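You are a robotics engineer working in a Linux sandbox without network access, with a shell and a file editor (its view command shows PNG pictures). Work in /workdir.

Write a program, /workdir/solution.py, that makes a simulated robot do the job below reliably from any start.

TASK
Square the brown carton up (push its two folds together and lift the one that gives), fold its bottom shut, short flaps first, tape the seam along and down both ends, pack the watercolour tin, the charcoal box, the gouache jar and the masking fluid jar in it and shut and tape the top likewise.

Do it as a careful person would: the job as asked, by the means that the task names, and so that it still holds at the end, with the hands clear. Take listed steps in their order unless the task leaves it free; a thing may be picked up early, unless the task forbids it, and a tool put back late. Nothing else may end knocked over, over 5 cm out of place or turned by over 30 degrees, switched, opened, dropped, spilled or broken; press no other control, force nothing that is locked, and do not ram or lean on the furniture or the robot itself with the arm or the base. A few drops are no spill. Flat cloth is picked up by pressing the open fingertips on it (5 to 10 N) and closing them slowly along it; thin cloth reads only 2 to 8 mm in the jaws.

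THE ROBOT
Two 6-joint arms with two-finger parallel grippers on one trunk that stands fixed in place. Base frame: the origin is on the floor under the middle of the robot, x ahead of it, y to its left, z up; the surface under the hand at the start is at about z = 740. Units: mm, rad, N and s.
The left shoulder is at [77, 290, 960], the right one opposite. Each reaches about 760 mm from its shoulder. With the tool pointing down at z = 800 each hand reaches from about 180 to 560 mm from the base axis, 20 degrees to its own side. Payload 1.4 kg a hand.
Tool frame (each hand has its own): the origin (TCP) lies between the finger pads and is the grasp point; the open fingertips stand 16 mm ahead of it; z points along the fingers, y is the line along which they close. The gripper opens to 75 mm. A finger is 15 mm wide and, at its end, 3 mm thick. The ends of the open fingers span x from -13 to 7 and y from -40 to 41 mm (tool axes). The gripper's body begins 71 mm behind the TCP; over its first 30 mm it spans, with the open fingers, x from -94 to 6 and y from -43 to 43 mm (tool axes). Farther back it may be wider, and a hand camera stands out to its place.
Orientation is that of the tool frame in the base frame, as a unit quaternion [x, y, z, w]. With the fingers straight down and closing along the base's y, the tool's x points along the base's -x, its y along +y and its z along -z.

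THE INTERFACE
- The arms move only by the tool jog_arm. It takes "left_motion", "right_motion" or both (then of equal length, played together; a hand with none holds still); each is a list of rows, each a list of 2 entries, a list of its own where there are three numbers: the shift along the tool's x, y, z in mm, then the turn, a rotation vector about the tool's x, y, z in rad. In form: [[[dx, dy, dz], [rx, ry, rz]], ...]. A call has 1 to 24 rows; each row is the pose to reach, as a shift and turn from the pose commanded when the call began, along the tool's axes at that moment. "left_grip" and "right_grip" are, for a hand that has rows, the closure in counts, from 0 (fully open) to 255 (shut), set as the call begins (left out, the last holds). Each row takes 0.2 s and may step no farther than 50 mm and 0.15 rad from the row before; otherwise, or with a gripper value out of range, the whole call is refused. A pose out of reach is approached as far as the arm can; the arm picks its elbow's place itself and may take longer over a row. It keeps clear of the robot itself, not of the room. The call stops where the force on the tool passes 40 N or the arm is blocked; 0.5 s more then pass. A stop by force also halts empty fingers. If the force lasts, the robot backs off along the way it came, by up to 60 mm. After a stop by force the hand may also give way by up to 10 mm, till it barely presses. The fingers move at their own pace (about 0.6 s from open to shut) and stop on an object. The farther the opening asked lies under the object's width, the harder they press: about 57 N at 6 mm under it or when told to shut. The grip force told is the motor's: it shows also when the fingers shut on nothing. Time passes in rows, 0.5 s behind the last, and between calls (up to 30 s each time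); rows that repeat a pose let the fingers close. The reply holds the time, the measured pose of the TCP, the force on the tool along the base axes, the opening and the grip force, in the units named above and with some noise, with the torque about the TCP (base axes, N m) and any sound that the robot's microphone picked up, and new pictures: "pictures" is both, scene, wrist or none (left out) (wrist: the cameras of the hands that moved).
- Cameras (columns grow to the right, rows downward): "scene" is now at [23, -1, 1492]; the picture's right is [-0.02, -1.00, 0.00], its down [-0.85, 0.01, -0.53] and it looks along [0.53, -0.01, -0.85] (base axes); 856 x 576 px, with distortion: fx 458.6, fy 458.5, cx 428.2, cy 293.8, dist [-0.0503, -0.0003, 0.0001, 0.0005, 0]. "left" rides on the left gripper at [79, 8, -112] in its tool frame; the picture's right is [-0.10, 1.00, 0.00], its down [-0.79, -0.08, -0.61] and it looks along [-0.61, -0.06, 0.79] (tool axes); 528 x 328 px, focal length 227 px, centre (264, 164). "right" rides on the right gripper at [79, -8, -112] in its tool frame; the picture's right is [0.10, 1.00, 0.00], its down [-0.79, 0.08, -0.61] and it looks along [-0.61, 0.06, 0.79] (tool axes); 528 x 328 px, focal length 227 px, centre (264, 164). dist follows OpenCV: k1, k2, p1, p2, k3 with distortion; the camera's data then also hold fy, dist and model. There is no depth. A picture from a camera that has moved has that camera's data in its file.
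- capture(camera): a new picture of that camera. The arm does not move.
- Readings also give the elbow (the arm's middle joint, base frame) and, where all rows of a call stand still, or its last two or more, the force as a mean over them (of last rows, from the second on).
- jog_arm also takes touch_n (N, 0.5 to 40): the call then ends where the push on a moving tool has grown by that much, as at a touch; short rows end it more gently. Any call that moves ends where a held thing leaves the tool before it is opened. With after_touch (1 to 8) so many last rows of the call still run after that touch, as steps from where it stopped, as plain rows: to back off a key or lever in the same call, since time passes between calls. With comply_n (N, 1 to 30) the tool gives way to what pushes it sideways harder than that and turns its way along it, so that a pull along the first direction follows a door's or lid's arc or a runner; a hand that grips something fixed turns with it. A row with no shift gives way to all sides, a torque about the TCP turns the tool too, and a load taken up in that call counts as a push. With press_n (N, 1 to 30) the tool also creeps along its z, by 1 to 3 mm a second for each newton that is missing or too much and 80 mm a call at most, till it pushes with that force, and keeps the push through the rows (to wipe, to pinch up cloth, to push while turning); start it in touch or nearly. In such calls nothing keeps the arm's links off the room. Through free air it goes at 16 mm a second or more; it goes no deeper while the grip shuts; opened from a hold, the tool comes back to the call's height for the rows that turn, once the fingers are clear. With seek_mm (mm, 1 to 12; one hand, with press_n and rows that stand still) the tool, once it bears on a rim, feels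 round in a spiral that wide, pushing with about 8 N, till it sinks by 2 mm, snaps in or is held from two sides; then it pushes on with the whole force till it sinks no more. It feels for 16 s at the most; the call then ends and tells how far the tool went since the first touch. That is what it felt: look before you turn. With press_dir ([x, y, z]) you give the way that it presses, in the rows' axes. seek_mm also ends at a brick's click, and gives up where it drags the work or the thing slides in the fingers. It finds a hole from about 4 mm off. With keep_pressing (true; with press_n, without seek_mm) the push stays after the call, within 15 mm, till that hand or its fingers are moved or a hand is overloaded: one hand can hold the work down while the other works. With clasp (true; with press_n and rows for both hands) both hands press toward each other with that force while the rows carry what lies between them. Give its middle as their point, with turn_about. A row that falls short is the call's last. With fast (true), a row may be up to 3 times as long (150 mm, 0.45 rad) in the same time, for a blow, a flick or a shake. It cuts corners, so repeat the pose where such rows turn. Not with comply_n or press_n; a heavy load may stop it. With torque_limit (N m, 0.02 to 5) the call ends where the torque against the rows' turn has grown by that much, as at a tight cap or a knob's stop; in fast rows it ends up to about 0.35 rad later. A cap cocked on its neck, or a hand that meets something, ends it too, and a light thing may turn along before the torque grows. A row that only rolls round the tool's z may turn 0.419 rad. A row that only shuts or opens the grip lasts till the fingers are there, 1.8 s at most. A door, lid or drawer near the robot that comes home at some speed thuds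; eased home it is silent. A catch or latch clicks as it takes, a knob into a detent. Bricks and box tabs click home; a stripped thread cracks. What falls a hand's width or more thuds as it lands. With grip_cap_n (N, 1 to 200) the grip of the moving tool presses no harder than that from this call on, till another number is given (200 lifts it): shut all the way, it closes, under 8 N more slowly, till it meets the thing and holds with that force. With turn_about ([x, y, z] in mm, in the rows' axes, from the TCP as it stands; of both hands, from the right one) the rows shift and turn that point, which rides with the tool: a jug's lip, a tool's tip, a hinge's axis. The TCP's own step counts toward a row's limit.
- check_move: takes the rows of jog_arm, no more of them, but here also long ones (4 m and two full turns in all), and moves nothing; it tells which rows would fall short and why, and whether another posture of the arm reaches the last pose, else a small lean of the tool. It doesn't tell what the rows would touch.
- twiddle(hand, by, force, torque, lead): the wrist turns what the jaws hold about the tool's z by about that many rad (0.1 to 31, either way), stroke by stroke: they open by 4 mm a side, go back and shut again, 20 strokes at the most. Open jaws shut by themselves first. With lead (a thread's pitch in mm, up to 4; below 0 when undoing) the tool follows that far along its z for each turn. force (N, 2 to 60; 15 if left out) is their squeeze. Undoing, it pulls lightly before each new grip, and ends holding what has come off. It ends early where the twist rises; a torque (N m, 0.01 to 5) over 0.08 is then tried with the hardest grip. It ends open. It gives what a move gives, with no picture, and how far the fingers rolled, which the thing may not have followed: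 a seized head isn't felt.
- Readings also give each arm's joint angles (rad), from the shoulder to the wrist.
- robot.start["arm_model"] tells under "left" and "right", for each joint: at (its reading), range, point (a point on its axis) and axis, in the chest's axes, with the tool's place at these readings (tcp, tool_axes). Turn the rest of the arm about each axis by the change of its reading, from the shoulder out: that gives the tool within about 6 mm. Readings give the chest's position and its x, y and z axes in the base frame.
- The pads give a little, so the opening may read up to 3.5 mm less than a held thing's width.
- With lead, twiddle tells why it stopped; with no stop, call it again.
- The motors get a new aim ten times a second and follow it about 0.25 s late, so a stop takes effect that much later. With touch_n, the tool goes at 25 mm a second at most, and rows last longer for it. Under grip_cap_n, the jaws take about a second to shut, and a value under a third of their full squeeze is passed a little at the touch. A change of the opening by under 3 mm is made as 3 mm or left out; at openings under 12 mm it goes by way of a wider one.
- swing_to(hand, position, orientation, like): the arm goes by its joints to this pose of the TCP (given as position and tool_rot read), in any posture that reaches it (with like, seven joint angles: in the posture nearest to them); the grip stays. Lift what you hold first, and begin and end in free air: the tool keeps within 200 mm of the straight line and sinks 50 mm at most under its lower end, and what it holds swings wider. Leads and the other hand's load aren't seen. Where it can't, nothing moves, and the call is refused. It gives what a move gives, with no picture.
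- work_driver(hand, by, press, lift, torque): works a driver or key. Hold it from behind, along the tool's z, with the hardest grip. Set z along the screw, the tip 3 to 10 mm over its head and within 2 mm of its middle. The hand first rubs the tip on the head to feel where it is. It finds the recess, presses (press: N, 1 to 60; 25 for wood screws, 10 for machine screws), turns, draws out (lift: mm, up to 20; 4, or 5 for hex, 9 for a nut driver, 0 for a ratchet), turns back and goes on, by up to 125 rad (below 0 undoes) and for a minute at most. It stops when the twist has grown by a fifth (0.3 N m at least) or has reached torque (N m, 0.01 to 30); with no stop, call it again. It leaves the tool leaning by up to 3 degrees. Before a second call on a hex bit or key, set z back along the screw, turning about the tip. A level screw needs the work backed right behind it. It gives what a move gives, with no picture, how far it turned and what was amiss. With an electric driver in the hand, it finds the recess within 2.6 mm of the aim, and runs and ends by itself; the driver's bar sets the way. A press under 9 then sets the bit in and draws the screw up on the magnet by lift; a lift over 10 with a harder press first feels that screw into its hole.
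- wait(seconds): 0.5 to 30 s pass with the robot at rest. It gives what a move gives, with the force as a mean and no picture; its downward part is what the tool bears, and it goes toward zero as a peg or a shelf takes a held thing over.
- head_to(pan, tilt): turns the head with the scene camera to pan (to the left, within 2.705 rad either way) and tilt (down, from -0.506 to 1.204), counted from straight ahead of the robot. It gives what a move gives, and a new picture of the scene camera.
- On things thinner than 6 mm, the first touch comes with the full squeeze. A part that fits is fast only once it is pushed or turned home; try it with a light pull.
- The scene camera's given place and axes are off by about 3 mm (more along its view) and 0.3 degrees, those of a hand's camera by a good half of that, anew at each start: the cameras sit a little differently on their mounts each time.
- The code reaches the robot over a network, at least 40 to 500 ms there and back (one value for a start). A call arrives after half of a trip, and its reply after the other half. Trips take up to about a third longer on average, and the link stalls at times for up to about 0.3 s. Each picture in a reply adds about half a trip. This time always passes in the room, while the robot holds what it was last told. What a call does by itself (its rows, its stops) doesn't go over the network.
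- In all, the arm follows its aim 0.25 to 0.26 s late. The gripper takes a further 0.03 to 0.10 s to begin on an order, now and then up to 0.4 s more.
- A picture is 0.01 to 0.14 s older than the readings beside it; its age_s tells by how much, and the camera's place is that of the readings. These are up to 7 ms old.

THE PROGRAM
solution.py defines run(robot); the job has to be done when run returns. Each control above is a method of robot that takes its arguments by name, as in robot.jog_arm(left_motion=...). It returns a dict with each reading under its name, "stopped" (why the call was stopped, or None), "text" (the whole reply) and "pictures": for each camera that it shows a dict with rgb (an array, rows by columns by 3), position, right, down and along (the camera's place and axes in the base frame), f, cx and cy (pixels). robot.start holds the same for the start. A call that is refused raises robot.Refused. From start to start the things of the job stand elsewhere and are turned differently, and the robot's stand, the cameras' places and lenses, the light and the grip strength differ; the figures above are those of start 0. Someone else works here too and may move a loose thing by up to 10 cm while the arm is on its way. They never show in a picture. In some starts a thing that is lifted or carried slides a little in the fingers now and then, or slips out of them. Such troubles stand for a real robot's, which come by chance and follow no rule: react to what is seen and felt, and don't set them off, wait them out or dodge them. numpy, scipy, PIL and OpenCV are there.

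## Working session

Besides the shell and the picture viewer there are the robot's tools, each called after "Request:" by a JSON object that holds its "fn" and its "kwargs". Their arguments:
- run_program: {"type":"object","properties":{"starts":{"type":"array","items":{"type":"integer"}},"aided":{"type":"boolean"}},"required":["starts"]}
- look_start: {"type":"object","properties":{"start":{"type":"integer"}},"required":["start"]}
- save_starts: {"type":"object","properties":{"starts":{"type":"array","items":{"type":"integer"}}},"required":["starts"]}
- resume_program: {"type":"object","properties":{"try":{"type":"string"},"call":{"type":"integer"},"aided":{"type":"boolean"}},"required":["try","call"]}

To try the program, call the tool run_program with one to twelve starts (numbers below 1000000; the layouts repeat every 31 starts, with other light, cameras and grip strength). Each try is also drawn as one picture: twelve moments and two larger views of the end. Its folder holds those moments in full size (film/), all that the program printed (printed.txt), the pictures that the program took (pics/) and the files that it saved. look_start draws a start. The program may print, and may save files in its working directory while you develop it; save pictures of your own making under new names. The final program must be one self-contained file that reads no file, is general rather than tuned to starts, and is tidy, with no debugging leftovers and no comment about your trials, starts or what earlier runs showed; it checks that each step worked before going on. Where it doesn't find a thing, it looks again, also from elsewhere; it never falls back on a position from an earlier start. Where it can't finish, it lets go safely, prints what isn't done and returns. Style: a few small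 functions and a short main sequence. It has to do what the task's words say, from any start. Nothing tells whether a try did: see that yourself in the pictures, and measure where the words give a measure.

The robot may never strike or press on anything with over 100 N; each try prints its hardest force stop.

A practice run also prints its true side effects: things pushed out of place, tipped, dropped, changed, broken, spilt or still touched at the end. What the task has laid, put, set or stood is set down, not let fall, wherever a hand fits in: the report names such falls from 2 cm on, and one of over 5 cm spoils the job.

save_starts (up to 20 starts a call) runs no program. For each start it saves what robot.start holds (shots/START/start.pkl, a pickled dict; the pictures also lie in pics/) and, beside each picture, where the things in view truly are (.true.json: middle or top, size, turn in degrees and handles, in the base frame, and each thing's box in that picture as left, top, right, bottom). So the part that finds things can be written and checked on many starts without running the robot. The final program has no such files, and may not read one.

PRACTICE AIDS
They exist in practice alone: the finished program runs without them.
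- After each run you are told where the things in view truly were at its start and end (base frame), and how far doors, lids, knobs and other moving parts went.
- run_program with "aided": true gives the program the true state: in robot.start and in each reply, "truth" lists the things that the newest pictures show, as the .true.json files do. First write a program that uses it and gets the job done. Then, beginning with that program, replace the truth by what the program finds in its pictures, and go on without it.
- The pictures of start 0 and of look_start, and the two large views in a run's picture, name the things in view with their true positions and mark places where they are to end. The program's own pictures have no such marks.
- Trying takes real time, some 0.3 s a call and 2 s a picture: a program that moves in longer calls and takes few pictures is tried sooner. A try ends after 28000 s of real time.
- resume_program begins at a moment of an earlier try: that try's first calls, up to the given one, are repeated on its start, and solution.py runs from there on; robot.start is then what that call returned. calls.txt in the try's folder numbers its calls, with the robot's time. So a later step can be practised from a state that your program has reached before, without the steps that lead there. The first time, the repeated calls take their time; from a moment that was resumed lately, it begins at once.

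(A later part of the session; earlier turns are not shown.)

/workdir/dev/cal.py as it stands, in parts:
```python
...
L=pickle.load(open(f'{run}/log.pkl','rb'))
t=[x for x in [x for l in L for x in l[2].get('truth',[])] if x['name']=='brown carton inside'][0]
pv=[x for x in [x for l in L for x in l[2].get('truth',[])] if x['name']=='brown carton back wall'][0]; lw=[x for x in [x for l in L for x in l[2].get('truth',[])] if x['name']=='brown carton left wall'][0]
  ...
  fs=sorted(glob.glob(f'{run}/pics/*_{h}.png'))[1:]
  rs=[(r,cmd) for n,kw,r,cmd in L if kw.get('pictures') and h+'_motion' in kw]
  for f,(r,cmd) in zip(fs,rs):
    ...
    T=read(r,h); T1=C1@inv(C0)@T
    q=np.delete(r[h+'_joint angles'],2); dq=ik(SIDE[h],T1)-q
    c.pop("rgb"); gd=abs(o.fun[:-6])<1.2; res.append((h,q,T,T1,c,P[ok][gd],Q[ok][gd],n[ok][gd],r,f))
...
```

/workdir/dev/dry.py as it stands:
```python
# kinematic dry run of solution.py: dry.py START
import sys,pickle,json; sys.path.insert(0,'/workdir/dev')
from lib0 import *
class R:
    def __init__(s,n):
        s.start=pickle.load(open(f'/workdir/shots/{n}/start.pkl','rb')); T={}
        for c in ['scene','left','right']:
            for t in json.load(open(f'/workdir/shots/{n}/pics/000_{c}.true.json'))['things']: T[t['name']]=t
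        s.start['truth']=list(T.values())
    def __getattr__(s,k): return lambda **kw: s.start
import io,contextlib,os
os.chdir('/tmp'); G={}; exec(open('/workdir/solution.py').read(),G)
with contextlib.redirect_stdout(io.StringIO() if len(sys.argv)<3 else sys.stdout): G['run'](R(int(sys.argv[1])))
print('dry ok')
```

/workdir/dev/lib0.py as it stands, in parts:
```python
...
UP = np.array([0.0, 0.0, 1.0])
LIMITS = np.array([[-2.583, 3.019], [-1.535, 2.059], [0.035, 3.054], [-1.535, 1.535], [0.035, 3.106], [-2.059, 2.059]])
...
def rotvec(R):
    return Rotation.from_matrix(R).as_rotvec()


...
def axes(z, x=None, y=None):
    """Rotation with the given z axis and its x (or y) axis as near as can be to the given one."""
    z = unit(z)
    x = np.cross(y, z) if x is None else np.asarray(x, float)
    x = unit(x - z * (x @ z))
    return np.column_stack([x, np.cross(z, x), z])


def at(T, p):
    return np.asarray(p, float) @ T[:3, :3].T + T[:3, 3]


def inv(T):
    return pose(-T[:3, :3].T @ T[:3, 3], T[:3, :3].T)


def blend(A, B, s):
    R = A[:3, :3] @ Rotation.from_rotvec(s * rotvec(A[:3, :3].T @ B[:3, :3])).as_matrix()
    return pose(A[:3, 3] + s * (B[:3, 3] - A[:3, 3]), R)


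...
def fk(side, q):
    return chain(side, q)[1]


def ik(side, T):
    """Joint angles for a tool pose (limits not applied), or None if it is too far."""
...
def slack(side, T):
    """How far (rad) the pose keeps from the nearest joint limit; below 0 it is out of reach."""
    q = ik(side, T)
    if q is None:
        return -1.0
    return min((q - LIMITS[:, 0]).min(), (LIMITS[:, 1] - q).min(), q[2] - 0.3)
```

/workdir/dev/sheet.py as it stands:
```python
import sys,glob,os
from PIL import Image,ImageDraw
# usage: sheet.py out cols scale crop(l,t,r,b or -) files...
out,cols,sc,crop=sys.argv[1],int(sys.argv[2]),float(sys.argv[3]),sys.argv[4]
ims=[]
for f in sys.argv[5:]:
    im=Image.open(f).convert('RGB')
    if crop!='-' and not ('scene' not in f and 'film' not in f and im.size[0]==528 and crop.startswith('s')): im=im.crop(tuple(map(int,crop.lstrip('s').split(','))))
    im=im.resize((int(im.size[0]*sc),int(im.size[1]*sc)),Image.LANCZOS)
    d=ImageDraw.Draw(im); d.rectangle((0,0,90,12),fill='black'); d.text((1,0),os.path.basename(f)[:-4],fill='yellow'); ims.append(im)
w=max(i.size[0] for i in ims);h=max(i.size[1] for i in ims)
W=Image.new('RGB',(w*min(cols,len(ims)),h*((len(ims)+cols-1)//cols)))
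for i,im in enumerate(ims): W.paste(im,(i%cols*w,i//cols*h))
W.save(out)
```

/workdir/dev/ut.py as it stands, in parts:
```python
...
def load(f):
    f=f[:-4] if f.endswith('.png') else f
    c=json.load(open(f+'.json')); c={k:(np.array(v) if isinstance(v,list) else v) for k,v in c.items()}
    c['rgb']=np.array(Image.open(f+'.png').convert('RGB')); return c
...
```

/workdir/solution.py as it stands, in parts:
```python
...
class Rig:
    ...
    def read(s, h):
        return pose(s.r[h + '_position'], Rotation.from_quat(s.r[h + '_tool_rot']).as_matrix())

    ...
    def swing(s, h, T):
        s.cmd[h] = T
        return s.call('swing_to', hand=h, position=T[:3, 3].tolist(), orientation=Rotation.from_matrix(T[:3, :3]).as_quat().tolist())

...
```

```bash
cd /workdir
cat > dev/lib1.py <<'E'

import pickle, os
np.set_printoptions(precision=1, suppress=True, linewidth=200)
SIDE = {'left': 1, 'right': -1}
CAM = {'left': pose([79, 7.6, -111.8], np.array([[-.098, .995, 0], [-.787, -.078, -.612], [-.609, -.06, .791]]).T),
       'right': pose([79, -7.6, -111.8], np.array([[.098, .995, 0], [-.787, .078, -.612], [-.609, .06, .791]]).T)}
DOWN = axes([0, 0, -1], [-1, 0, 0])
STIFF = np.array([80, 80, 80, 10, 10, 10.0])
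RUB = np.array([5, 20, 14, 11, 9, 10]) * 1e-3
CAL1 = {'left': ([17, -5, 15, 15, 26, 2], [13, 1, 0]), 'right': ([11, 18, -16, 14, 29, 46], [4, -1, 0])}


def jacobian(side, q):
    T = fk(side, q)
    cols = []
    for d in np.eye(6) * 1e-5:
        U = fk(side, q + d)
        cols.append(np.r_[(U[:3, 3] - T[:3, 3]) / 1000, rotvec(U[:3, :3] @ T[:3, :3].T)] / 1e-5)
    return np.array(cols).T


class Arm:
    def __init__(s, h):
        s.h, s.side = h, SIDE[h]
        s.off, s.shift = np.array(CAL1[h][0]) * 1e-3, np.array(CAL1[h][1], float)
        s.sense, s.bias, s.load = np.zeros(6), np.zeros(6), None

    def true(s, q):
        return pose(s.shift) @ fk(s.side, q + s.off)

    def solve(s, T):
        U = pose(-s.shift) @ T
        if slack(s.side, U) < 0:
            raise RuntimeError(f'{s.h} out of reach {T[:3,3]} {ik(s.side,U)}')
        return ik(s.side, U) - s.off

    def sag(s, q):
        if s.load is None:
            return 0
        w, c = s.load
        F = w * UP
        return jacobian(s.side, q).T @ np.r_[F, np.cross(fk(s.side, q)[:3, :3] @ c / 1000, F)] / STIFF

    def aim(s, T):
        q = s.solve(T)
        s.sense = np.clip(s.sense + (q - s.want) / 0.003, -1, 1)
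        s.bias = s.bias * np.exp(-np.abs(q - s.want) / 0.15)
        s.want, s.goal = q, T
        return fk(s.side, np.clip(q + s.bias + RUB * s.sense + s.sag(q), LIMITS[:, 0] + .004, LIMITS[:, 1] - .004))


class Rig:
    def __init__(s, robot):
        s.robot = robot
        s.r = robot.start
        s.log = []
        s.arm = {h: Arm(h) for h in SIDE}
        s.n = 0
        s.things = {}
        s.note(s.r)
        for h in SIDE:
            s.sync(h)

    def note(s, r):
        s.things.update(s.truth(r))

    def q(s, h):
        return np.delete(s.r[h + '_joint angles'], 2)

    def read(s, h):
        return pose(s.r[h + '_position'], Rotation.from_quat(s.r[h + '_tool_rot']).as_matrix())

    def pose(s, h):
        return s.arm[h].true(s.q(h))

    def goal(s, h):
        return s.arm[h].goal

    def sync(s, h):
        a = s.arm[h]
        a.cmd, a.want, a.goal, a.sense, a.bias = s.read(h), s.q(h), s.pose(h), np.zeros(6), np.zeros(6)

    def call(s, name, **kw):
        r = getattr(s.robot, name)(**kw)
        s.r = {**s.r, **r} if name == 'capture' else r
        s.n += 1
        s.note(r)
        s.log.append((name, kw, {k: v for k, v in s.r.items() if k != 'pictures'}, {h: s.arm[h].cmd.copy() for h in SIDE}))
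        return s.r

    def save(s):
        pickle.dump(s.log, open('log.pkl', 'wb'))

    def mark(s, name):
        pickle.dump((s.n, s.arm, s.things, getattr(s, 'mem', None)), open(f'mark_{name}.pkl', 'wb')) if 0 else None
        st = dict(n=s.n, things=s.things, mem=getattr(s, 'mem', {}), arms={h: dict(vars(a)) for h, a in s.arm.items()})
        pickle.dump(st, open(f'mark_{name}.pkl', 'wb'))
        print('MARK', name, s.n)

    def restore(s, st):
        s.n, s.things, s.mem = st['n'], st['things'], st['mem']
        for h in SIDE:
            vars(s.arm[h]).update(st['arms'][h])

    def swing(s, h, T):
        a = s.arm[h]
        a.cmd = T = a.aim(T)
        return s.call('swing_to', hand=h, position=T[:3, 3].tolist(), orientation=Rotation.from_matrix(T[:3, :3]).as_quat().tolist())

    def send(s, rows, **kw):
        """rows: commanded poses for each hand."""
        for h in rows:
            rows[h] = [s.arm[h].cmd] + rows[h]
        out = {h: [] for h in rows}
        for i in range(len(rows[h]) - 1):
            k = max(max(np.linalg.norm(w[i + 1][:3, 3] - w[i][:3, 3]) / 49, np.linalg.norm(rotvec(w[i][:3, :3].T @ w[i + 1][:3, :3])) / 0.148) for w in rows.values())
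            k = max(1, int(np.ceil(k)))
            for h, w in rows.items():
                out[h] += [blend(w[i], w[i + 1], j / k) for j in range(1, k + 1)]
        total = len(out[h])
        pics = kw.pop('pictures', None)
        for a in range(0, total, 24):
            args = dict(kw)
            if pics and a + 24 >= total:
                args['pictures'] = pics
            for h in rows:
                rel = [inv(s.arm[h].cmd) @ T for T in out[h][a:a + 24]]
                args[h + '_motion'] = [[T[:3, 3].tolist(), rotvec(T[:3, :3]).tolist()] for T in rel]
                s.arm[h].cmd = out[h][a:a + 24][-1]
            s.call('jog_arm', **args)
            for k in s.r:
                if 'out of reach' in k or 'short' in k:
                    raise RuntimeError(f'SHORT {s.n} {k} {s.r[k]}')
            if s.r['stopped']:
                print('STOPPED', s.n, s.r['stopped'])
                for h in rows:
                    s.sync(h)
                break
        return s.r

    def move(s, left=None, right=None, step=25, turn=0.09, hold=1, settle=0, **kw):
        way = {h: [s.goal(h)] + (list(p) if isinstance(p, list) else [p]) for h, p in (('left', left), ('right', right)) if p is not None}
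        n = max(len(w) for w in way.values())
        for w in way.values():
            w += [w[-1]] * (n - len(w))
        rows = {h: [] for h in way}
        for i in range(n - 1):
            k = max(max(np.linalg.norm(w[i + 1][:3, 3] - w[i][:3, 3]) / step, np.linalg.norm(rotvec(w[i][:3, :3].T @ w[i + 1][:3, :3])) / turn) for w in way.values())
            k = max(1, int(np.ceil(k - 1e-6)))
            for h, w in way.items():
                rows[h] += [s.arm[h].aim(blend(w[i], w[i + 1], j / k)) for j in range(1, k + 1)]
        for h in way:
            rows[h] += [rows[h][-1]] * hold
        pics = kw.pop('pictures', None) if settle else None
        s.send(rows, **kw)
        for i in range(settle):
            s.settle(way, **({'pictures': pics} if pics and i == settle - 1 else {}))
        return s.r

    def settle(s, hands, **kw):
        rows = {}
        for h in hands:
            a = s.arm[h]
            e = a.want - s.q(h)
            big = np.abs(e) > np.array([2, 2, 2, 4, 4, 6]) * 1e-3
            a.sense = np.where(big, np.sign(e), a.sense)
            a.bias = a.bias + e * big
            rows[h] = [a.aim(a.goal)] * 2
        s.send(rows, **kw)

    def grip(s, h, width, **kw):
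        return s.move(**{h: s.goal(h), h + '_grip': int(round(255 * (1 - width / 75)))}, hold=3, **kw)

    def show(s, tag='', hands=SIDE):
        o = f'{tag} #{s.n}'
        for h in hands:
            T, G = s.pose(h), s.goal(h)
            I = lambda v: ','.join('%d' % round(x) for x in v)
            o += f" | {h[0]} p {I(T[:3,3])} off {I(T[:3,3]-G[:3,3])} deg {I(np.degrees(rotvec(T[:3,:3]@G[:3,:3].T)))} F {I(s.r[h+'_contact_force'])} w {s.r[h+'_width']}"
        print(o)

    def truth(s, r=None):
        return {t['name'].replace('brown carton ', ''): t for t in (r or s.r).get('truth', [])}

    def angles(s):
        print('   ', ' '.join(''.join(w[0] if w != 'bottom' else '_' for w in k.split())+':%d'%t['now'] for k, t in sorted(s.truth().items()) if 'now' in t), s.truth().get('inside',{}).get('top'), s.truth().get('inside',{}).get('yaw'))


def tip(p, R):
    return pose(p - 16 * R[:, 2], R)


def D(x):
    return np.radians(x)


def run(robot):
    g = Rig(robot)
    if STATE:
        import base64
        g.restore(pickle.loads(base64.b64decode(STATE)))
    try:
        main(g)
    except RuntimeError as e:
        print('ERR', e)
    finally:
        g.save()
E
cat > dev/b.sh <<'E'
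#!/bin/bash
# b.sh exp.py [mark.pkl]
cd /workdir; cat dev/lib0.py dev/lib1.py "$1" > solution.py
if [ -n "$2" ]; then echo "STATE = '$(base64 -w0 $2)'" >> solution.py; else echo "STATE = None" >> solution.py; fi
python3 -c "import ast;ast.parse(open('solution.py').read())"
E
cat > dev/e2.py <<'E'

def main(g):
    t = g.truth()['inside']
    yaw=np.radians(t['yaw']); a=-np.array([np.cos(yaw),np.sin(yaw),0]); b=np.array([-np.sin(yaw),np.cos(yaw),0])
    O=np.array([*t['top'][:2],740.])+45*b
    g.mem=dict(O=O,a=a,b=b)
    def tilt(al,be): return axes(a*np.tan(np.radians(al))+b*np.tan(np.radians(be))-UP,y=a)
    RL,RR=tilt(-35,10),tilt(35,10)
    g.move(left=tip(O+115*a+120*UP,RL),right=tip(O-265*a+120*UP,RR),left_grip=255,right_grip=255); g.show()
    g.move(left=tip(O+115*a+25*UP,RL),right=tip(O-260*a+25*UP,RR)); g.show()
    g.settle(SIDE); g.show()
    for dz in (12,8,4,0,-4):
        g.move(left=tip(O+115*a+dz*UP,RL),right=tip(O-260*a+dz*UP,RR),step=6); g.show(dz)
    g.move(left=tip(O+115*a+4*UP,RL),right=tip(O-260*a+4*UP,RR),step=6,settle=1); g.show()
    g.move(left=tip(O+103*a+4*UP,RL),right=tip(O-245*a+4*UP,RR),step=6,settle=1,pictures='both'); g.show(); g.angles()
    g.mark('folds')
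    g.move(right=tip(O-230*a+4*UP,RR),step=5,pictures='scene'); g.show(); g.angles()
    g.move(right=tip(O-218*a+14*UP,RR),step=5,pictures='scene'); g.show(); g.angles()
    for an in (30,50,70,90):
        c,s=np.cos(np.radians(an)),np.sin(np.radians(an))
        g.move(right=tip(O-100*a+118*(-c*a+s*UP)+3*(-s*a-c*UP),RR),step=12,pictures='scene'); g.show(an); g.angles()
    g.mark('up')
    g.move(right=tip(O-230*a+130*UP,RR),step=20,hold=3,pictures='scene'); g.angles()
    g.call('wait',seconds=5); g.call('capture',camera='scene'); g.angles()
E
dev/b.sh dev/e2.py; python3 dev/dry.py 1 v | grep ERR
```

```text
(no output)
```

Request:
{"fn": "run_program", "kwargs": {"starts": [1], "aided": true}}

```text
start 1: the program ran to its end; ended at 40 s after 21 calls; force stops 0; side effects: kit carton is still touched; picture: runs/012_start1/film.png
truly, at the start (base frame, mm): brown carton middle [402.0, -53.0, 742.0], turned -97.0 degrees; watercolour tin middle [436.0, 133.0, 751.0], turned 90.0 degrees; brown carton inside top [358.0, -48.0, 813.0], turned -97.0 degrees; charcoal box middle [624.0, 222.0, 753.0], turned 26.0 degrees; gouache jar middle [421.0, 218.0, 761.0], turned 131.0 degrees; masking fluid jar middle [577.0, 105.0, 761.0], turned -72.0 degrees; brown carton back bottom flap middle [300.0, -182.0, 751.0], turned to 0.0 degrees (shut 90.0, open 0.0); brown carton front bottom flap middle [317.0, -43.0, 742.0], turned to 0.0 degrees (shut 90.0, open 0.0); brown carton left bottom flap middle [324.0, -14.0, 748.0], turned to 0.0 degrees (shut 90.0, open 0.0); brown carton back wall middle [386.0, -192.0, 751.0], turned to 178.0 degrees (shut 90.0, open 0.0); brown carton left wall middle [406.0, -23.0, 748.0], turned to 2.0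 degrees (shut 90.0, open 0.0); brown carton left top flap middle [488.0, -33.0, 748.0], turned to 0.0 degrees (shut 90.0, open 0.0); brown carton back top flap middle [472.0, -202.0, 751.0], turned to 0.0 degrees (shut 90.0, open 0.0); brown carton front top flap middle [488.0, -63.0, 742.0], turned to 0.0 degrees (shut 90.0, open 0.0)
truly, at the end (base frame, mm): brown carton middle [412.0, -41.0, 745.0], turned -97.0 degrees; watercolour tin middle [436.0, 133.0, 751.0], turned 90.0 degrees; brown carton inside top [367.0, -38.0, 817.0], turned -97.0 degrees; charcoal box middle [624.0, 222.0, 753.0], turned 26.0 degrees; gouache jar middle [421.0, 218.0, 761.0], turned 131.0 degrees; masking fluid jar middle [577.0, 105.0, 761.0], turned -72.0 degrees; brown carton left wall middle [415.0, -11.0, 752.0], turned to 2.0 degrees (shut 90.0, open 0.0); brown carton left bottom flap middle [333.0, -1.0, 752.0], turned to 0.1 degrees (shut 90.0, open 0.0); brown carton left top flap middle [497.0, -21.0, 752.0], turned to 0.1 degrees (shut 90.0, open 0.0); brown carton front bottom flap middle [326.0, -31.0, 745.0], turned to -0.1 degrees (shut 90.0, open 0.0); brown carton front top flap middle [497.0, -51.0, 745.0], turned to -0.0 degrees (shut 90.0, open 0.0); brown carton right wall middle [392.0, -210.0, 742.0], turned to 2.0 degrees (shut 90.0, open 0.0); brown carton back wall middle [395.0, -180.0, 749.0], turned to 178.0 degrees (shut 90.0, open 0.0); brown carton back bottom flap middle [309.0, -170.0, 749.0], turned to 0.3 degrees (shut 90.0, open 0.0); brown carton right top flap middle [473.0, -219.0, 742.0], turned to 0.1 degrees (shut 90.0, open 0.0); brown carton back top flap middle [481.0, -190.0, 749.0], turned to 0.3 degrees (shut 90.0, open 0.0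)
truly, parts that move: brown carton back bottom flap turns from 90 (shut) to 0 (open) degrees: 0 at the start, 0 to 0.3 on the way, 0.3 at the end; brown carton front bottom flap turns from 90 (shut) to 0 (open) degrees: 0 at the start, -0.1 to 0 on the way, -0.1 at the end; brown carton left bottom flap turns from 90 (shut) to 0 (open) degrees: 0 at the start, 0 to 0.1 on the way, 0.1 at the end; brown carton back wall turns from 90 (shut) to 0 (open) degrees: 178 at the start, 178 to 178 on the way, 178 at the end; brown carton left wall turns from 90 (shut) to 0 (open) degrees: 2 at the start, 2 to 2 on the way, 2 at the end; brown carton left top flap turns from 90 (shut) to 0 (open) degrees: 0 at the start, 0 to 0.1 on the way, 0.1 at the end; brown carton back top flap turns from 90 (shut) to 0 (open) degrees: 0 at the start, 0 to 0.3 on the way, 0.3 at the end; brown carton front top flap turns from 90 (shut) to 0 (open) degrees: 0 at the start, 0 to 0 on the way, -0 at the end
 0,1,0 F 0,0,1 w 0.0
 #3 | l p 416,69,778 off 1,-1,0 deg 0,0,0 F 2,0,-2 w 0.0 | r p 377,-324,781 off 9,-4,3 deg -1,-1,0 F 0,-1,-1 w 0.0
12 #4 | l p 417,68,767 off 2,-2,2 deg 0,-1,0 F 1,0,0 w 0.0 | r p 369,-321,766 off 2,-1,1 deg 0,0,0 F 0,-1,1 w 0.0
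8 #5 | l p 417,68,763 off 1,-2,2 deg 0,-1,0 F -1,0,1 w 0.0 | r p 370,-321,762 off 3,-1,1 deg 0,-1,0 F 0,0,0 w 0.0
4 #6 | l p 416,68,759 off 0,-2,2 deg 0,0,0 F 1,0,1 w 0.0 | r p 370,-321,758 off 2,-1,1 deg 0,-1,0 F 0,-1,1 w 0.0
0 #7 | l p 415,69,755 off -1,-1,2 deg 0,0,0 F 0,2,2 w 0.0 | r p 369,-321,753 off 2,-1,1 deg 0,0,0 F 0,-2,4 w 0.0
-4 #8 | l p 415,69,755 off 0,-1,6 deg 0,0,0 F 1,3,4 w 0.0 | r p 369,-321,753 off 2,-1,4 deg 0,-1,0 F -2,-1,7 w 0.0
 #10 | l p 418,70,761 off 2,0,4 deg 0,0,0 F 0,0,-2 w 0.0 | r p 368,-321,759 off 1,-1,2 deg 0,0,0 F 1,0,-2 w 0.0
 #12 | l p 413,59,756 off -1,1,-1 deg 0,0,0 F 1,1,1 w 0.0 | r p 369,-304,758 off -1,1,1 deg 0,0,0 F 0,-1,2 w 0.0
    b_f:0 btf:0 bw:178 f_f:0 ftf:0 l_f:0 ltf:0 lw:2 r_f:0 rw:2 [358.0, -48.0, 813.0] -97.0
MARK folds 12
 #13 | l p 414,59,756 off 0,1,-1 deg 0,0,0 F -1,1,3 w 0.0 | r p 371,-295,756 off 0,-4,-1 deg -1,0,0 F 0,-3,0 w 0.0
    b_f:0 btf:0 bw:178 f_f:0 ftf:0 l_f:0 ltf:0 lw:2 r_f:0 rw:2 [358.0, -44.0, 814.0] -96.0
 #14 | l p 413,59,755 off -1,1,-2 deg 0,0,0 F -3,2,4 w 0.0 | r p 376,-294,760 off 3,-16,-7 deg -4,-1,-1 F 1,-5,-2 w 0.0
    b_f:0 btf:0 bw:178 f_f:0 ftf:0 l_f:0 ltf:0 lw:2 r_f:0 rw:2 [360.0, -44.0, 814.0] -95.0
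30 #15 | l p 414,60,755 off 0,2,-2 deg 0,0,1 F -1,3,4 w 0.0 | r p 383,-289,803 off 8,-24,-6 deg -6,-2,-1 F 0,-7,0 w 0.0
    b_f:0 btf:0 bw:178 f_f:0 ftf:0 l_f:0 ltf:0 lw:2 r_f:0 rw:2 [369.0, -33.0, 826.0] -96.0
50 #16 | l p 415,63,755 off 1,5,-2 deg 1,0,1 F -1,4,5 w 0.0 | r p 391,-279,835 off 13,-40,-6 deg -10,-3,-2 F -1,-11,2 w 0.0
    b_f:0 btf:0 bw:178 f_f:0 ftf:0 l_f:0 ltf:0 lw:2 r_f:0 rw:2 [372.0, -23.0, 834.0] -95.0
70 #17 | l p 415,66,755 off 1,8,-2 deg 1,1,2 F 0,6,8 w 0.0 | r p 407,-267,857 off 25,-63,-5 deg -14,-5,-5 F -1,-18,3 w 0.0
    b_f:0 btf:0 bw:178 f_f:0 ftf:0 l_f:0 ltf:0 lw:2 r_f:0 rw:2 [377.0, -16.0, 839.0] -92.0
90 #18 | l p 416,73,755 off 2,15,-2 deg 1,2,3 F -1,8,10 w 0.0 | r p 437,-250,872 off 50,-86,1 deg -18,-10,-8 F 2,-22,7 w 0.0
    b_f:0 btf:0 bw:178 f_f:0 ftf:0 l_f:0 ltf:0 lw:2 r_f:0 rw:2 [385.0, -6.0, 843.0] -86.0
MARK up 18
    b_f:0 btf:0 bw:178 f_f:0 ftf:0 l_f:0 ltf:0 lw:2 r_f:0 rw:2 [367.0, -38.0, 817.0] -97.0
    b_f:0 btf:0 bw:178 f_f:0 ftf:0 l_f:0 ltf:0 lw:2 r_f:0 rw:2 [367.0, -38.0, 817.0] -97.0
```

```bash
cd /workdir
P=runs/012_start1/pics; ls $P/*.png | tr '\n' ' '; python3 dev/sheet.py dev/a.png 3 1.3 s330,200,760,480 $(ls $P/*scene.png | sed -n '2p;4p;5p;7p') $(ls $P/*left.png | tail -1) $(ls $P/*right.png | tail -1)
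```

```text
runs/012_start1/pics/000_left.png runs/012_start1/pics/000_right.png runs/012_start1/pics/000_scene.png runs/012_start1/pics/015_left.png runs/012_start1/pics/015_right.png runs/012_start1/pics/015_scene.png runs/012_start1/pics/016_scene.png runs/012_start1/pics/017_scene.png runs/012_start1/pics/018_scene.png runs/012_start1/pics/019_scene.png runs/012_start1/pics/020_scene.png runs/012_start1/pics/021_scene.png runs/012_start1/pics/022_scene.png runs/012_start1/pics/025_scene.png 
```

View /workdir/dev/a.png

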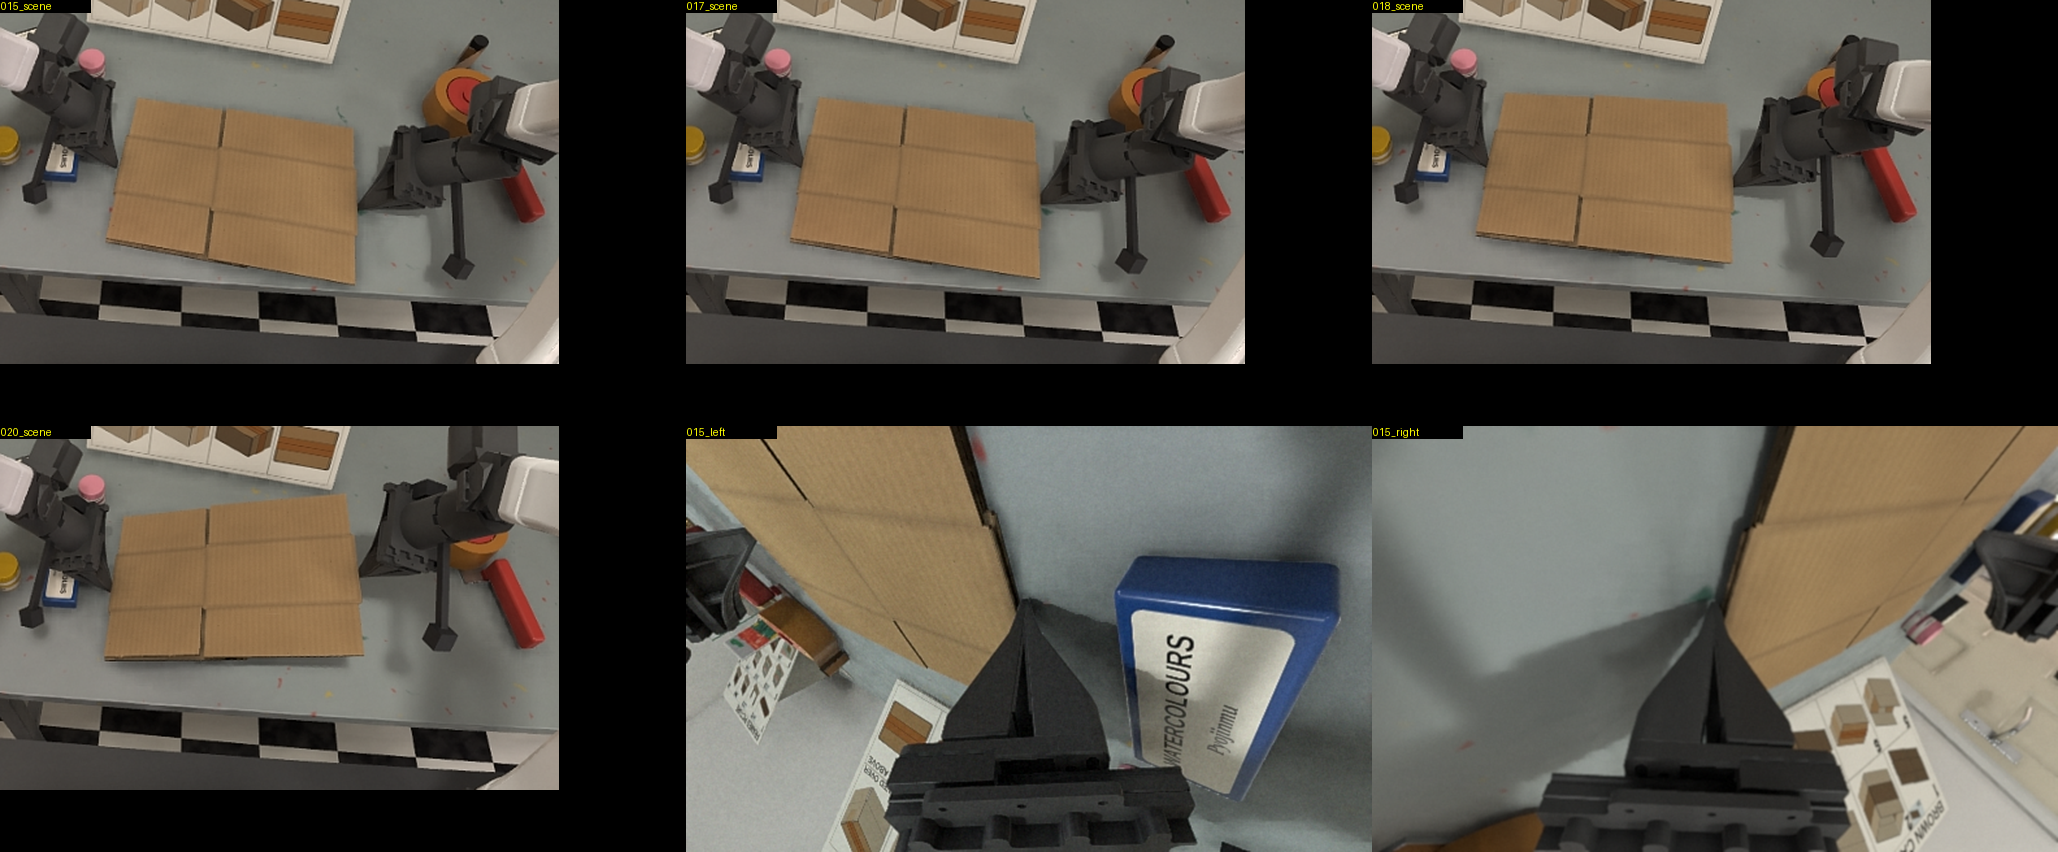

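```bash
cd /workdir; rm -f dev/*.png; python3 - <<'E'
s=open('dev/lib1.py').read()
s=s.replace("""        if s.load is None:
            return 0
        w, c = s.load
        F = w * UP
        return jacobian(s.side, q).T @ np.r_[F, np.cross(fk(s.side, q)[:3, :3] @ c / 1000, F)] / STIFF
""","""        W = np.zeros(6)
        R = fk(s.side, q)[:3, :3]
        for l in (s.load, getattr(s, 'push', None)):
            if l is not None:
                W += np.r_[l[0], np.cross(R @ l[1] / 1000, l[0])]
        return jacobian(s.side, q).T @ W / STIFF if W.any() else 0
""")
open('dev/lib1.py','w').write(s)
E
cat > dev/e5.py <<'E'

def main(g):
    for name,(tl,tr,zl,zr) in dict(V1=(16,16,3,4),V2=(35,0,3,4),V3=(55,55,3,8),V4=(16,40,3,9)).items():
        t = g.things['inside']
        yaw=np.radians(t['yaw']); a=-np.array([np.cos(yaw),np.sin(yaw),0]); b=np.array([-np.sin(yaw),np.cos(yaw),0])
        O=np.array([*t['top'][:2],740.])+45*b
        def tilt(al,be): return axes(a*np.tan(np.radians(al))+b*np.tan(np.radians(be))-UP,y=a)
        RL,RR=tilt(-tl,0),tilt(tr,0)
        g.move(left=tip(O+110*a+80*UP,RL),right=tip(O-252*a+80*UP,RR),left_grip=255,right_grip=255)
        g.move(left=tip(O+110*a+zl*UP,RL),right=tip(O-252*a+zr*UP,RR),step=15,settle=1)
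        g.move(left=tip(O+102*a+zl*UP,RL),right=tip(O-242*a+zr*UP,RR),step=5); g.show(name)
        for F in (5,10,15,20,25,30):
            g.arm['left'].push=(-F*a,np.array([0,0,14.])); g.arm['right'].push=(F*a,np.array([0,0,14.]))
            g.move(left=g.goal('left'),right=g.goal('right'),pictures='scene' if F%10==0 else None)
            if F%10==0:
                g.show(F); g.angles()
                if g.things['left wall']['now']>4: return
        g.move(right=pose(10*UP)@g.goal('right'),pictures='scene',step=5); g.show('lift'); g.angles()
        if g.things['left wall']['now']>4: return
        for F in (20,10,0):
            g.arm['left'].push=(-F*a,np.array([0,0,14.])); g.arm['right'].push=(F*a,np.array([0,0,14.]))
            g.move(left=g.goal('left'),right=g.goal('right'),hold=0)
        g.move(left=[tip(O+112*a+zl*UP,RL),tip(O+112*a+80*UP,RL)],right=[tip(O-262*a+zr*UP,RR),tip(O-262*a+80*UP,RR)],pictures='scene')
E
sed -i "s/pictures='scene' if F%10==0 else None)/**({'pictures':'scene'} if F%10==0 else {}))/" dev/e5.py
dev/b.sh dev/e5.py; python3 dev/dry.py 1 v | grep ERR
```

```text
(no output)
```

Request:
{"fn": "run_program", "kwargs": {"starts": [1], "aided": true}}

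```text
start 1: the program ran to its end; ended at 87 s after 56 calls; force stops 0; side effects: kit carton back is still touched; kit carton left is still touched; picture: runs/013_start1/film.png
truly, at the start (base frame, mm): brown carton middle [402.0, -53.0, 742.0], turned -97.0 degrees; watercolour tin middle [436.0, 133.0, 751.0], turned 90.0 degrees; brown carton inside top [358.0, -48.0, 813.0], turned -97.0 degrees; charcoal box middle [624.0, 222.0, 753.0], turned 26.0 degrees; gouache jar middle [421.0, 218.0, 761.0], turned 131.0 degrees; masking fluid jar middle [577.0, 105.0, 761.0], turned -72.0 degrees; brown carton back bottom flap middle [300.0, -182.0, 751.0], turned to 0.0 degrees (shut 90.0, open 0.0); brown carton front bottom flap middle [317.0, -43.0, 742.0], turned to 0.0 degrees (shut 90.0, open 0.0); brown carton left bottom flap middle [324.0, -14.0, 748.0], turned to 0.0 degrees (shut 90.0, open 0.0); brown carton back wall middle [386.0, -192.0, 751.0], turned to 178.0 degrees (shut 90.0, open 0.0); brown carton left wall middle [406.0, -23.0, 748.0], turned to 2.0 degrees (shut 90.0, open 0.0); brown carton left top flap middle [488.0, -33.0, 748.0], turned to 0.0 degrees (shut 90.0, open 0.0); brown carton back top flap middle [472.0, -202.0, 751.0], turned to 0.0 degrees (shut 90.0, open 0.0); brown carton front top flap middle [488.0, -63.0, 742.0], turned to 0.0 degrees (shut 90.0, open 0.0)
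truly, at the end (base frame, mm): brown carton middle [403.0, -40.0, 742.0], turned -98.0 degrees; watercolour tin middle [437.0, 134.0, 751.0], turned 91.0 degrees; brown carton inside top [359.0, -34.0, 813.0], turned -98.0 degrees; charcoal box middle [624.0, 222.0, 753.0], turned 26.0 degrees; gouache jar middle [421.0, 218.0, 761.0], turned 131.0 degrees; masking fluid jar middle [577.0, 105.0, 761.0], turned -72.0 degrees; brown carton left wall middle [408.0, -10.0, 754.0], turned to 7.3 degrees (shut 90.0, open 0.0); brown carton right wall middle [381.0, -208.0, 751.0], turned to 7.3 degrees (shut 90.0, open 0.0); brown carton left top flap middle [489.0, -20.0, 754.0], turned to 0.0 degrees (shut 90.0, open 0.0); brown carton back wall middle [385.0, -178.0, 763.0], turned to 172.7 degrees (shut 90.0, open 0.0); brown carton left bottom flap middle [326.0, 1.0, 754.0], turned to 0.0 degrees (shut 90.0, open 0.0); brown carton right bottom flap middle [299.0, -197.0, 751.0], turned to -0.0 degrees (shut 90.0, open 0.0); brown carton front top flap middle [489.0, -52.0, 742.0], turned to 0.0 degrees (shut 90.0, open 0.0); brown carton front bottom flap middle [318.0, -29.0, 742.0], turned to 0.0 degrees (shut 90.0, open 0.0); brown carton back bottom flap middle [299.0, -166.0, 763.0], turned to 0.0 degrees (shut 90.0, open 0.0); brown carton back top flap middle [471.0, -189.0, 763.0], turned to 0.0 degrees (shut 90.0, open 0.0)
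truly, parts that move: brown carton back bottom flap turns from 90 (shut) to 0 (open) degrees: 0 at the start, 0 to 0 on the way, 0 at the end; brown carton front bottom flap turns from 90 (shut) to 0 (open) degrees: 0 at the start, 0 to 0 on the way, 0 at the end; brown carton left bottom flap turns from 90 (shut) to 0 (open) degrees: 0 at the start, 0 to 0 on the way, 0 at the end; brown carton back wall turns from 90 (shut) to 0 (open) degrees: 178 at the start, 172.7 to 178 on the way, 172.7 at the end; brown carton left wall turns from 90 (shut) to 0 (open) degrees: 2 at the start, 2 to 7.3 on the way, 7.3 at the end; brown carton left top flap turns from 90 (shut) to 0 (open) degrees: 0 at the start, 0 to 0 on the way, 0 at the end; brown carton back top flap turns from 90 (shut) to 0 (open) degrees: 0 at the start, 0 to 0 on the way, 0 at the end; brown carton front top flap turns from 90 (shut) to 0 (open) degrees: 0 at the start, 0 to 0 on the way, 0 at the end
tf:0 lw:2 [358.0, -47.0, 813.0] -97.0
20 #23 | l p 418,49,758 off 2,-8,2 deg -1,-1,0 F 2,18,1 w 0.0 | r p 376,-287,761 off 2,7,1 deg 1,0,0 F -3,-18,1 w 0.0
    b_f:0 btf:0 bw:178 f_f:0 ftf:0 l_f:0 ltf:0 lw:2 [358.0, -47.0, 813.0] -97.0
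30 #25 | l p 418,46,760 off 1,-11,4 deg -2,-1,-1 F 3,28,2 w 0.0 | r p 375,-285,761 off 2,9,1 deg 2,0,0 F -6,-27,1 w 0.0
    b_f:0 btf:0 bw:178 f_f:0 ftf:0 l_f:0 ltf:0 lw:2 [358.0, -47.0, 814.0] -97.0
lift #26 | l p 418,46,760 off 1,-11,4 deg -2,-1,-1 F 4,27,1 w 0.0 | r p 377,-284,771 off 4,10,1 deg 2,0,0 F -4,-26,-1 w 0.0
    b_f:0 btf:0 bw:177 f_f:0 ftf:0 l_f:0 ltf:0 lw:2 [359.0, -45.0, 816.0] -97.0
V3 #34 | l p 418,63,757 off 1,3,5 deg 0,1,1 F 0,3,7 w 0.0 | r p 368,-305,754 off -4,1,-3 deg 0,1,0 F 2,-2,-2 w 0.0
10 #36 | l p 416,57,759 off -1,-4,6 deg -1,1,0 F 0,8,5 w 0.0 | r p 367,-298,757 off -5,9,-1 deg 1,1,0 F -1,-8,-2 w 0.0
    b_f:0 btf:0 bw:178 f_f:0 ftf:0 l_f:0 ltf:0 lw:2 [359.0, -45.0, 814.0] -97.0
20 #38 | l p 393,16,773 off -25,-45,21 deg -8,1,-6 F -1,0,1 w 0.0 | r p 365,-256,788 off -8,51,31 deg 13,5,-2 F 1,-1,0 w 0.0
    b_f:0 btf:0 bw:178 f_f:0 ftf:0 l_f:0 ltf:0 lw:2 [360.0, -34.0, 813.0] -97.0
30 #40 | l p 377,-5,788 off -40,-65,35 deg -13,3,-9 F -1,0,0 w 0.0 | r p 363,-235,809 off -10,72,52 deg 19,8,-3 F 0,0,-1 w 0.0
    b_f:0 btf:0 bw:178 f_f:0 ftf:0 l_f:0 ltf:0 lw:2 [360.0, -34.0, 813.0] -97.0
lift #41 | l p 377,-5,788 off -41,-66,36 deg -13,3,-9 F -1,0,1 w 0.0 | r p 360,-234,816 off -13,73,48 deg 20,10,-4 F 1,-1,-1 w 0.0
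    b_f:0 btf:0 bw:178 f_f:0 ftf:0 l_f:0 ltf:0 lw:2 [360.0, -34.0, 813.0] -97.0
V4 #49 | l p 420,66,759 off 2,-1,1 deg 0,-1,0 F -1,2,1 w 0.0 | r p 375,-290,760 off 2,0,-1 deg 0,0,0 F 1,-1,-1 w 0.0
10 #51 | l p 419,60,760 off 2,-6,2 deg -1,-1,0 F -1,10,1 w 0.0 | r p 375,-286,762 off 1,4,0 deg 0,0,0 F 0,-9,-1 w 0.0
    b_f:0 btf:0 bw:178 f_f:0 ftf:0 l_f:0 ltf:0 lw:2 [360.0, -35.0, 813.0] -97.0
20 #53 | l p 419,56,762 off 1,-10,3 deg -2,-1,0 F 0,18,2 w 0.0 | r p 374,-284,763 off 0,6,1 deg 1,0,0 F 0,-18,0 w 0.0
    b_f:0 btf:0 bw:178 f_f:0 ftf:0 l_f:0 ltf:0 lw:2 [360.0, -35.0, 813.0] -97.0
30 #55 | l p 418,53,762 off 0,-13,3 deg -2,-1,0 F 0,28,1 w 0.0 | r p 373,-282,763 off -1,8,2 deg 1,1,0 F -2,-29,0 w 0.0
    b_f:0 btf:0 bw:177 f_f:0 ftf:0 l_f:0 ltf:0 lw:2 [360.0, -35.0, 813.0] -97.0
lift #56 | l p 418,53,762 off 0,-13,4 deg -2,-1,0 F -1,27,1 w 0.0 | r p 370,-280,776 off -4,10,4 deg 1,2,0 F -2,-28,0 w 0.0
    b_f:0 btf:0 bw:172 f_f:0 ftf:0 l_f:0 ltf:0 lw:7 r_f:0 [359.0, -34.0, 813.0] -98.0
```

```bash
cd /workdir
python3 - <<'E'
s=open('dev/lib1.py').read()
s=s.replace("{h: s.arm[h].cmd.copy() for h in SIDE}))","{h: s.arm[h].cmd.copy() for h in SIDE}))\n        s.states[s.n] = pickle.dumps(dict(n=s.n, things=s.things, mem=s.mem, arms={h: dict(vars(a)) for h, a in s.arm.items()}))")
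s=s.replace("        s.things = {}\n","        s.things, s.mem, s.states = {}, {}, {}\n")
s=s.replace("        pickle.dump(s.log, open('log.pkl', 'wb'))\n","        pickle.dump(s.log, open('log.pkl', 'wb'))\n        pickle.dump(s.states, open('states.pkl', 'wb'))\n")
i=s.index("    def mark(");j=s.index("    def restore")
s=s[:i]+s[j:]
s=s.replace("""        pics = kw.pop('pictures', None) if settle else None""","""        pics = kw.pop('pictures', None) if settle or kw.get('pictures') is None else None""")
s=s.replace("""                    s.sync(h)
                break""","""                    s.sync(h)
                s.states[s.n] = pickle.dumps(dict(n=s.n, things=s.things, mem=s.mem, arms={h: dict(vars(a)) for h, a in s.arm.items()}))
                break""")
open('dev/lib1.py','w').write(s)
E
cat > dev/b.sh <<'E'
#!/bin/bash
# b.sh exp.py [runnumber call]
cd /workdir; cat dev/lib0.py dev/lib1.py "$1" > solution.py
if [ -n "$2" ]; then python3 -c "
import pickle,base64,glob
d=glob.glob('runs/$2_*')[0]; print(d)
open('solution.py','a').write('STATE = %r\n'%base64.b64encode(pickle.load(open(d+'/states.pkl','rb'))[$3]).decode())"; else echo "STATE = None" >> solution.py; fi
python3 -c "import ast;ast.parse(open('solution.py').read())"
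E
python3 - <<'E'
import sys; sys.path.insert(0,'/workdir/dev')
exec(open('dev/lib0.py').read()+open('dev/lib1.py').read())
L=pickle.load(open('runs/013_start1/log.pkl','rb'))
class R: start=L[-1][2]
g=Rig(R)
yaw=D(-98);a=-np.array([np.cos(yaw),np.sin(yaw),0])
for h in SIDE: g.arm[h].cmd=L[-1][3][h]; g.arm[h].push=(-SIDE[h]*28*a,np.array([0,0,14.]))
pickle.dump({56:pickle.dumps(dict(n=56,things=g.things,mem={},arms={h:dict(vars(a)) for h,a in g.arm.items()}))},open('runs/013_start1/states.pkl','wb'))
E
cat > dev/e6.py <<'E'

def main(g):
    t = g.things['inside']
    yaw=np.radians(t['yaw']); a=-np.array([np.cos(yaw),np.sin(yaw),0]); b=np.array([-np.sin(yaw),np.cos(yaw),0])
    O=np.array([*t['top'][:2],740.])+45*b
    def tilt(al,be): return axes(a*np.tan(np.radians(al))+b*np.tan(np.radians(be))-UP,y=a)
    RR=g.goal('right')[:3,:3]; pl=at(g.goal('left'),[0,0,16])
    def push(F): 
        for h in SIDE: g.arm[h].push=(-SIDE[h]*F*a,np.array([0,0,14.]))
    B=O-100*a+3*UP
    def arc(an,r=141,o=0):
        c,s=np.cos(D(an)),np.sin(D(an)); return B+r*(-c*a+s*UP)+o*(-s*a-c*UP)
    for an,F,r,o,tl in ((14,15,141,0,16),(25,6,141,0,16),(40,3,141,0,20),(60,2,141,1,28),(80,1,138,3,35),(95,1,135,4,45),(110,1,130,4,55)):
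        push(F)
        g.move(left=tip(pl,tilt(-tl,0)),right=tip(arc(an,r,o),RR),step=10,pictures='scene'); g.show(an); g.angles()
    push(0)
    g.move(right=tip(arc(70,150,20),RR),step=20,hold=3,pictures='scene'); g.angles()
    g.call('wait',seconds=5); g.call('capture',camera='scene'); g.angles()
E
dev/b.sh dev/e6.py 013 56; python3 dev/dry.py 1 v | grep ERR
```

```text
runs/013_start1
```

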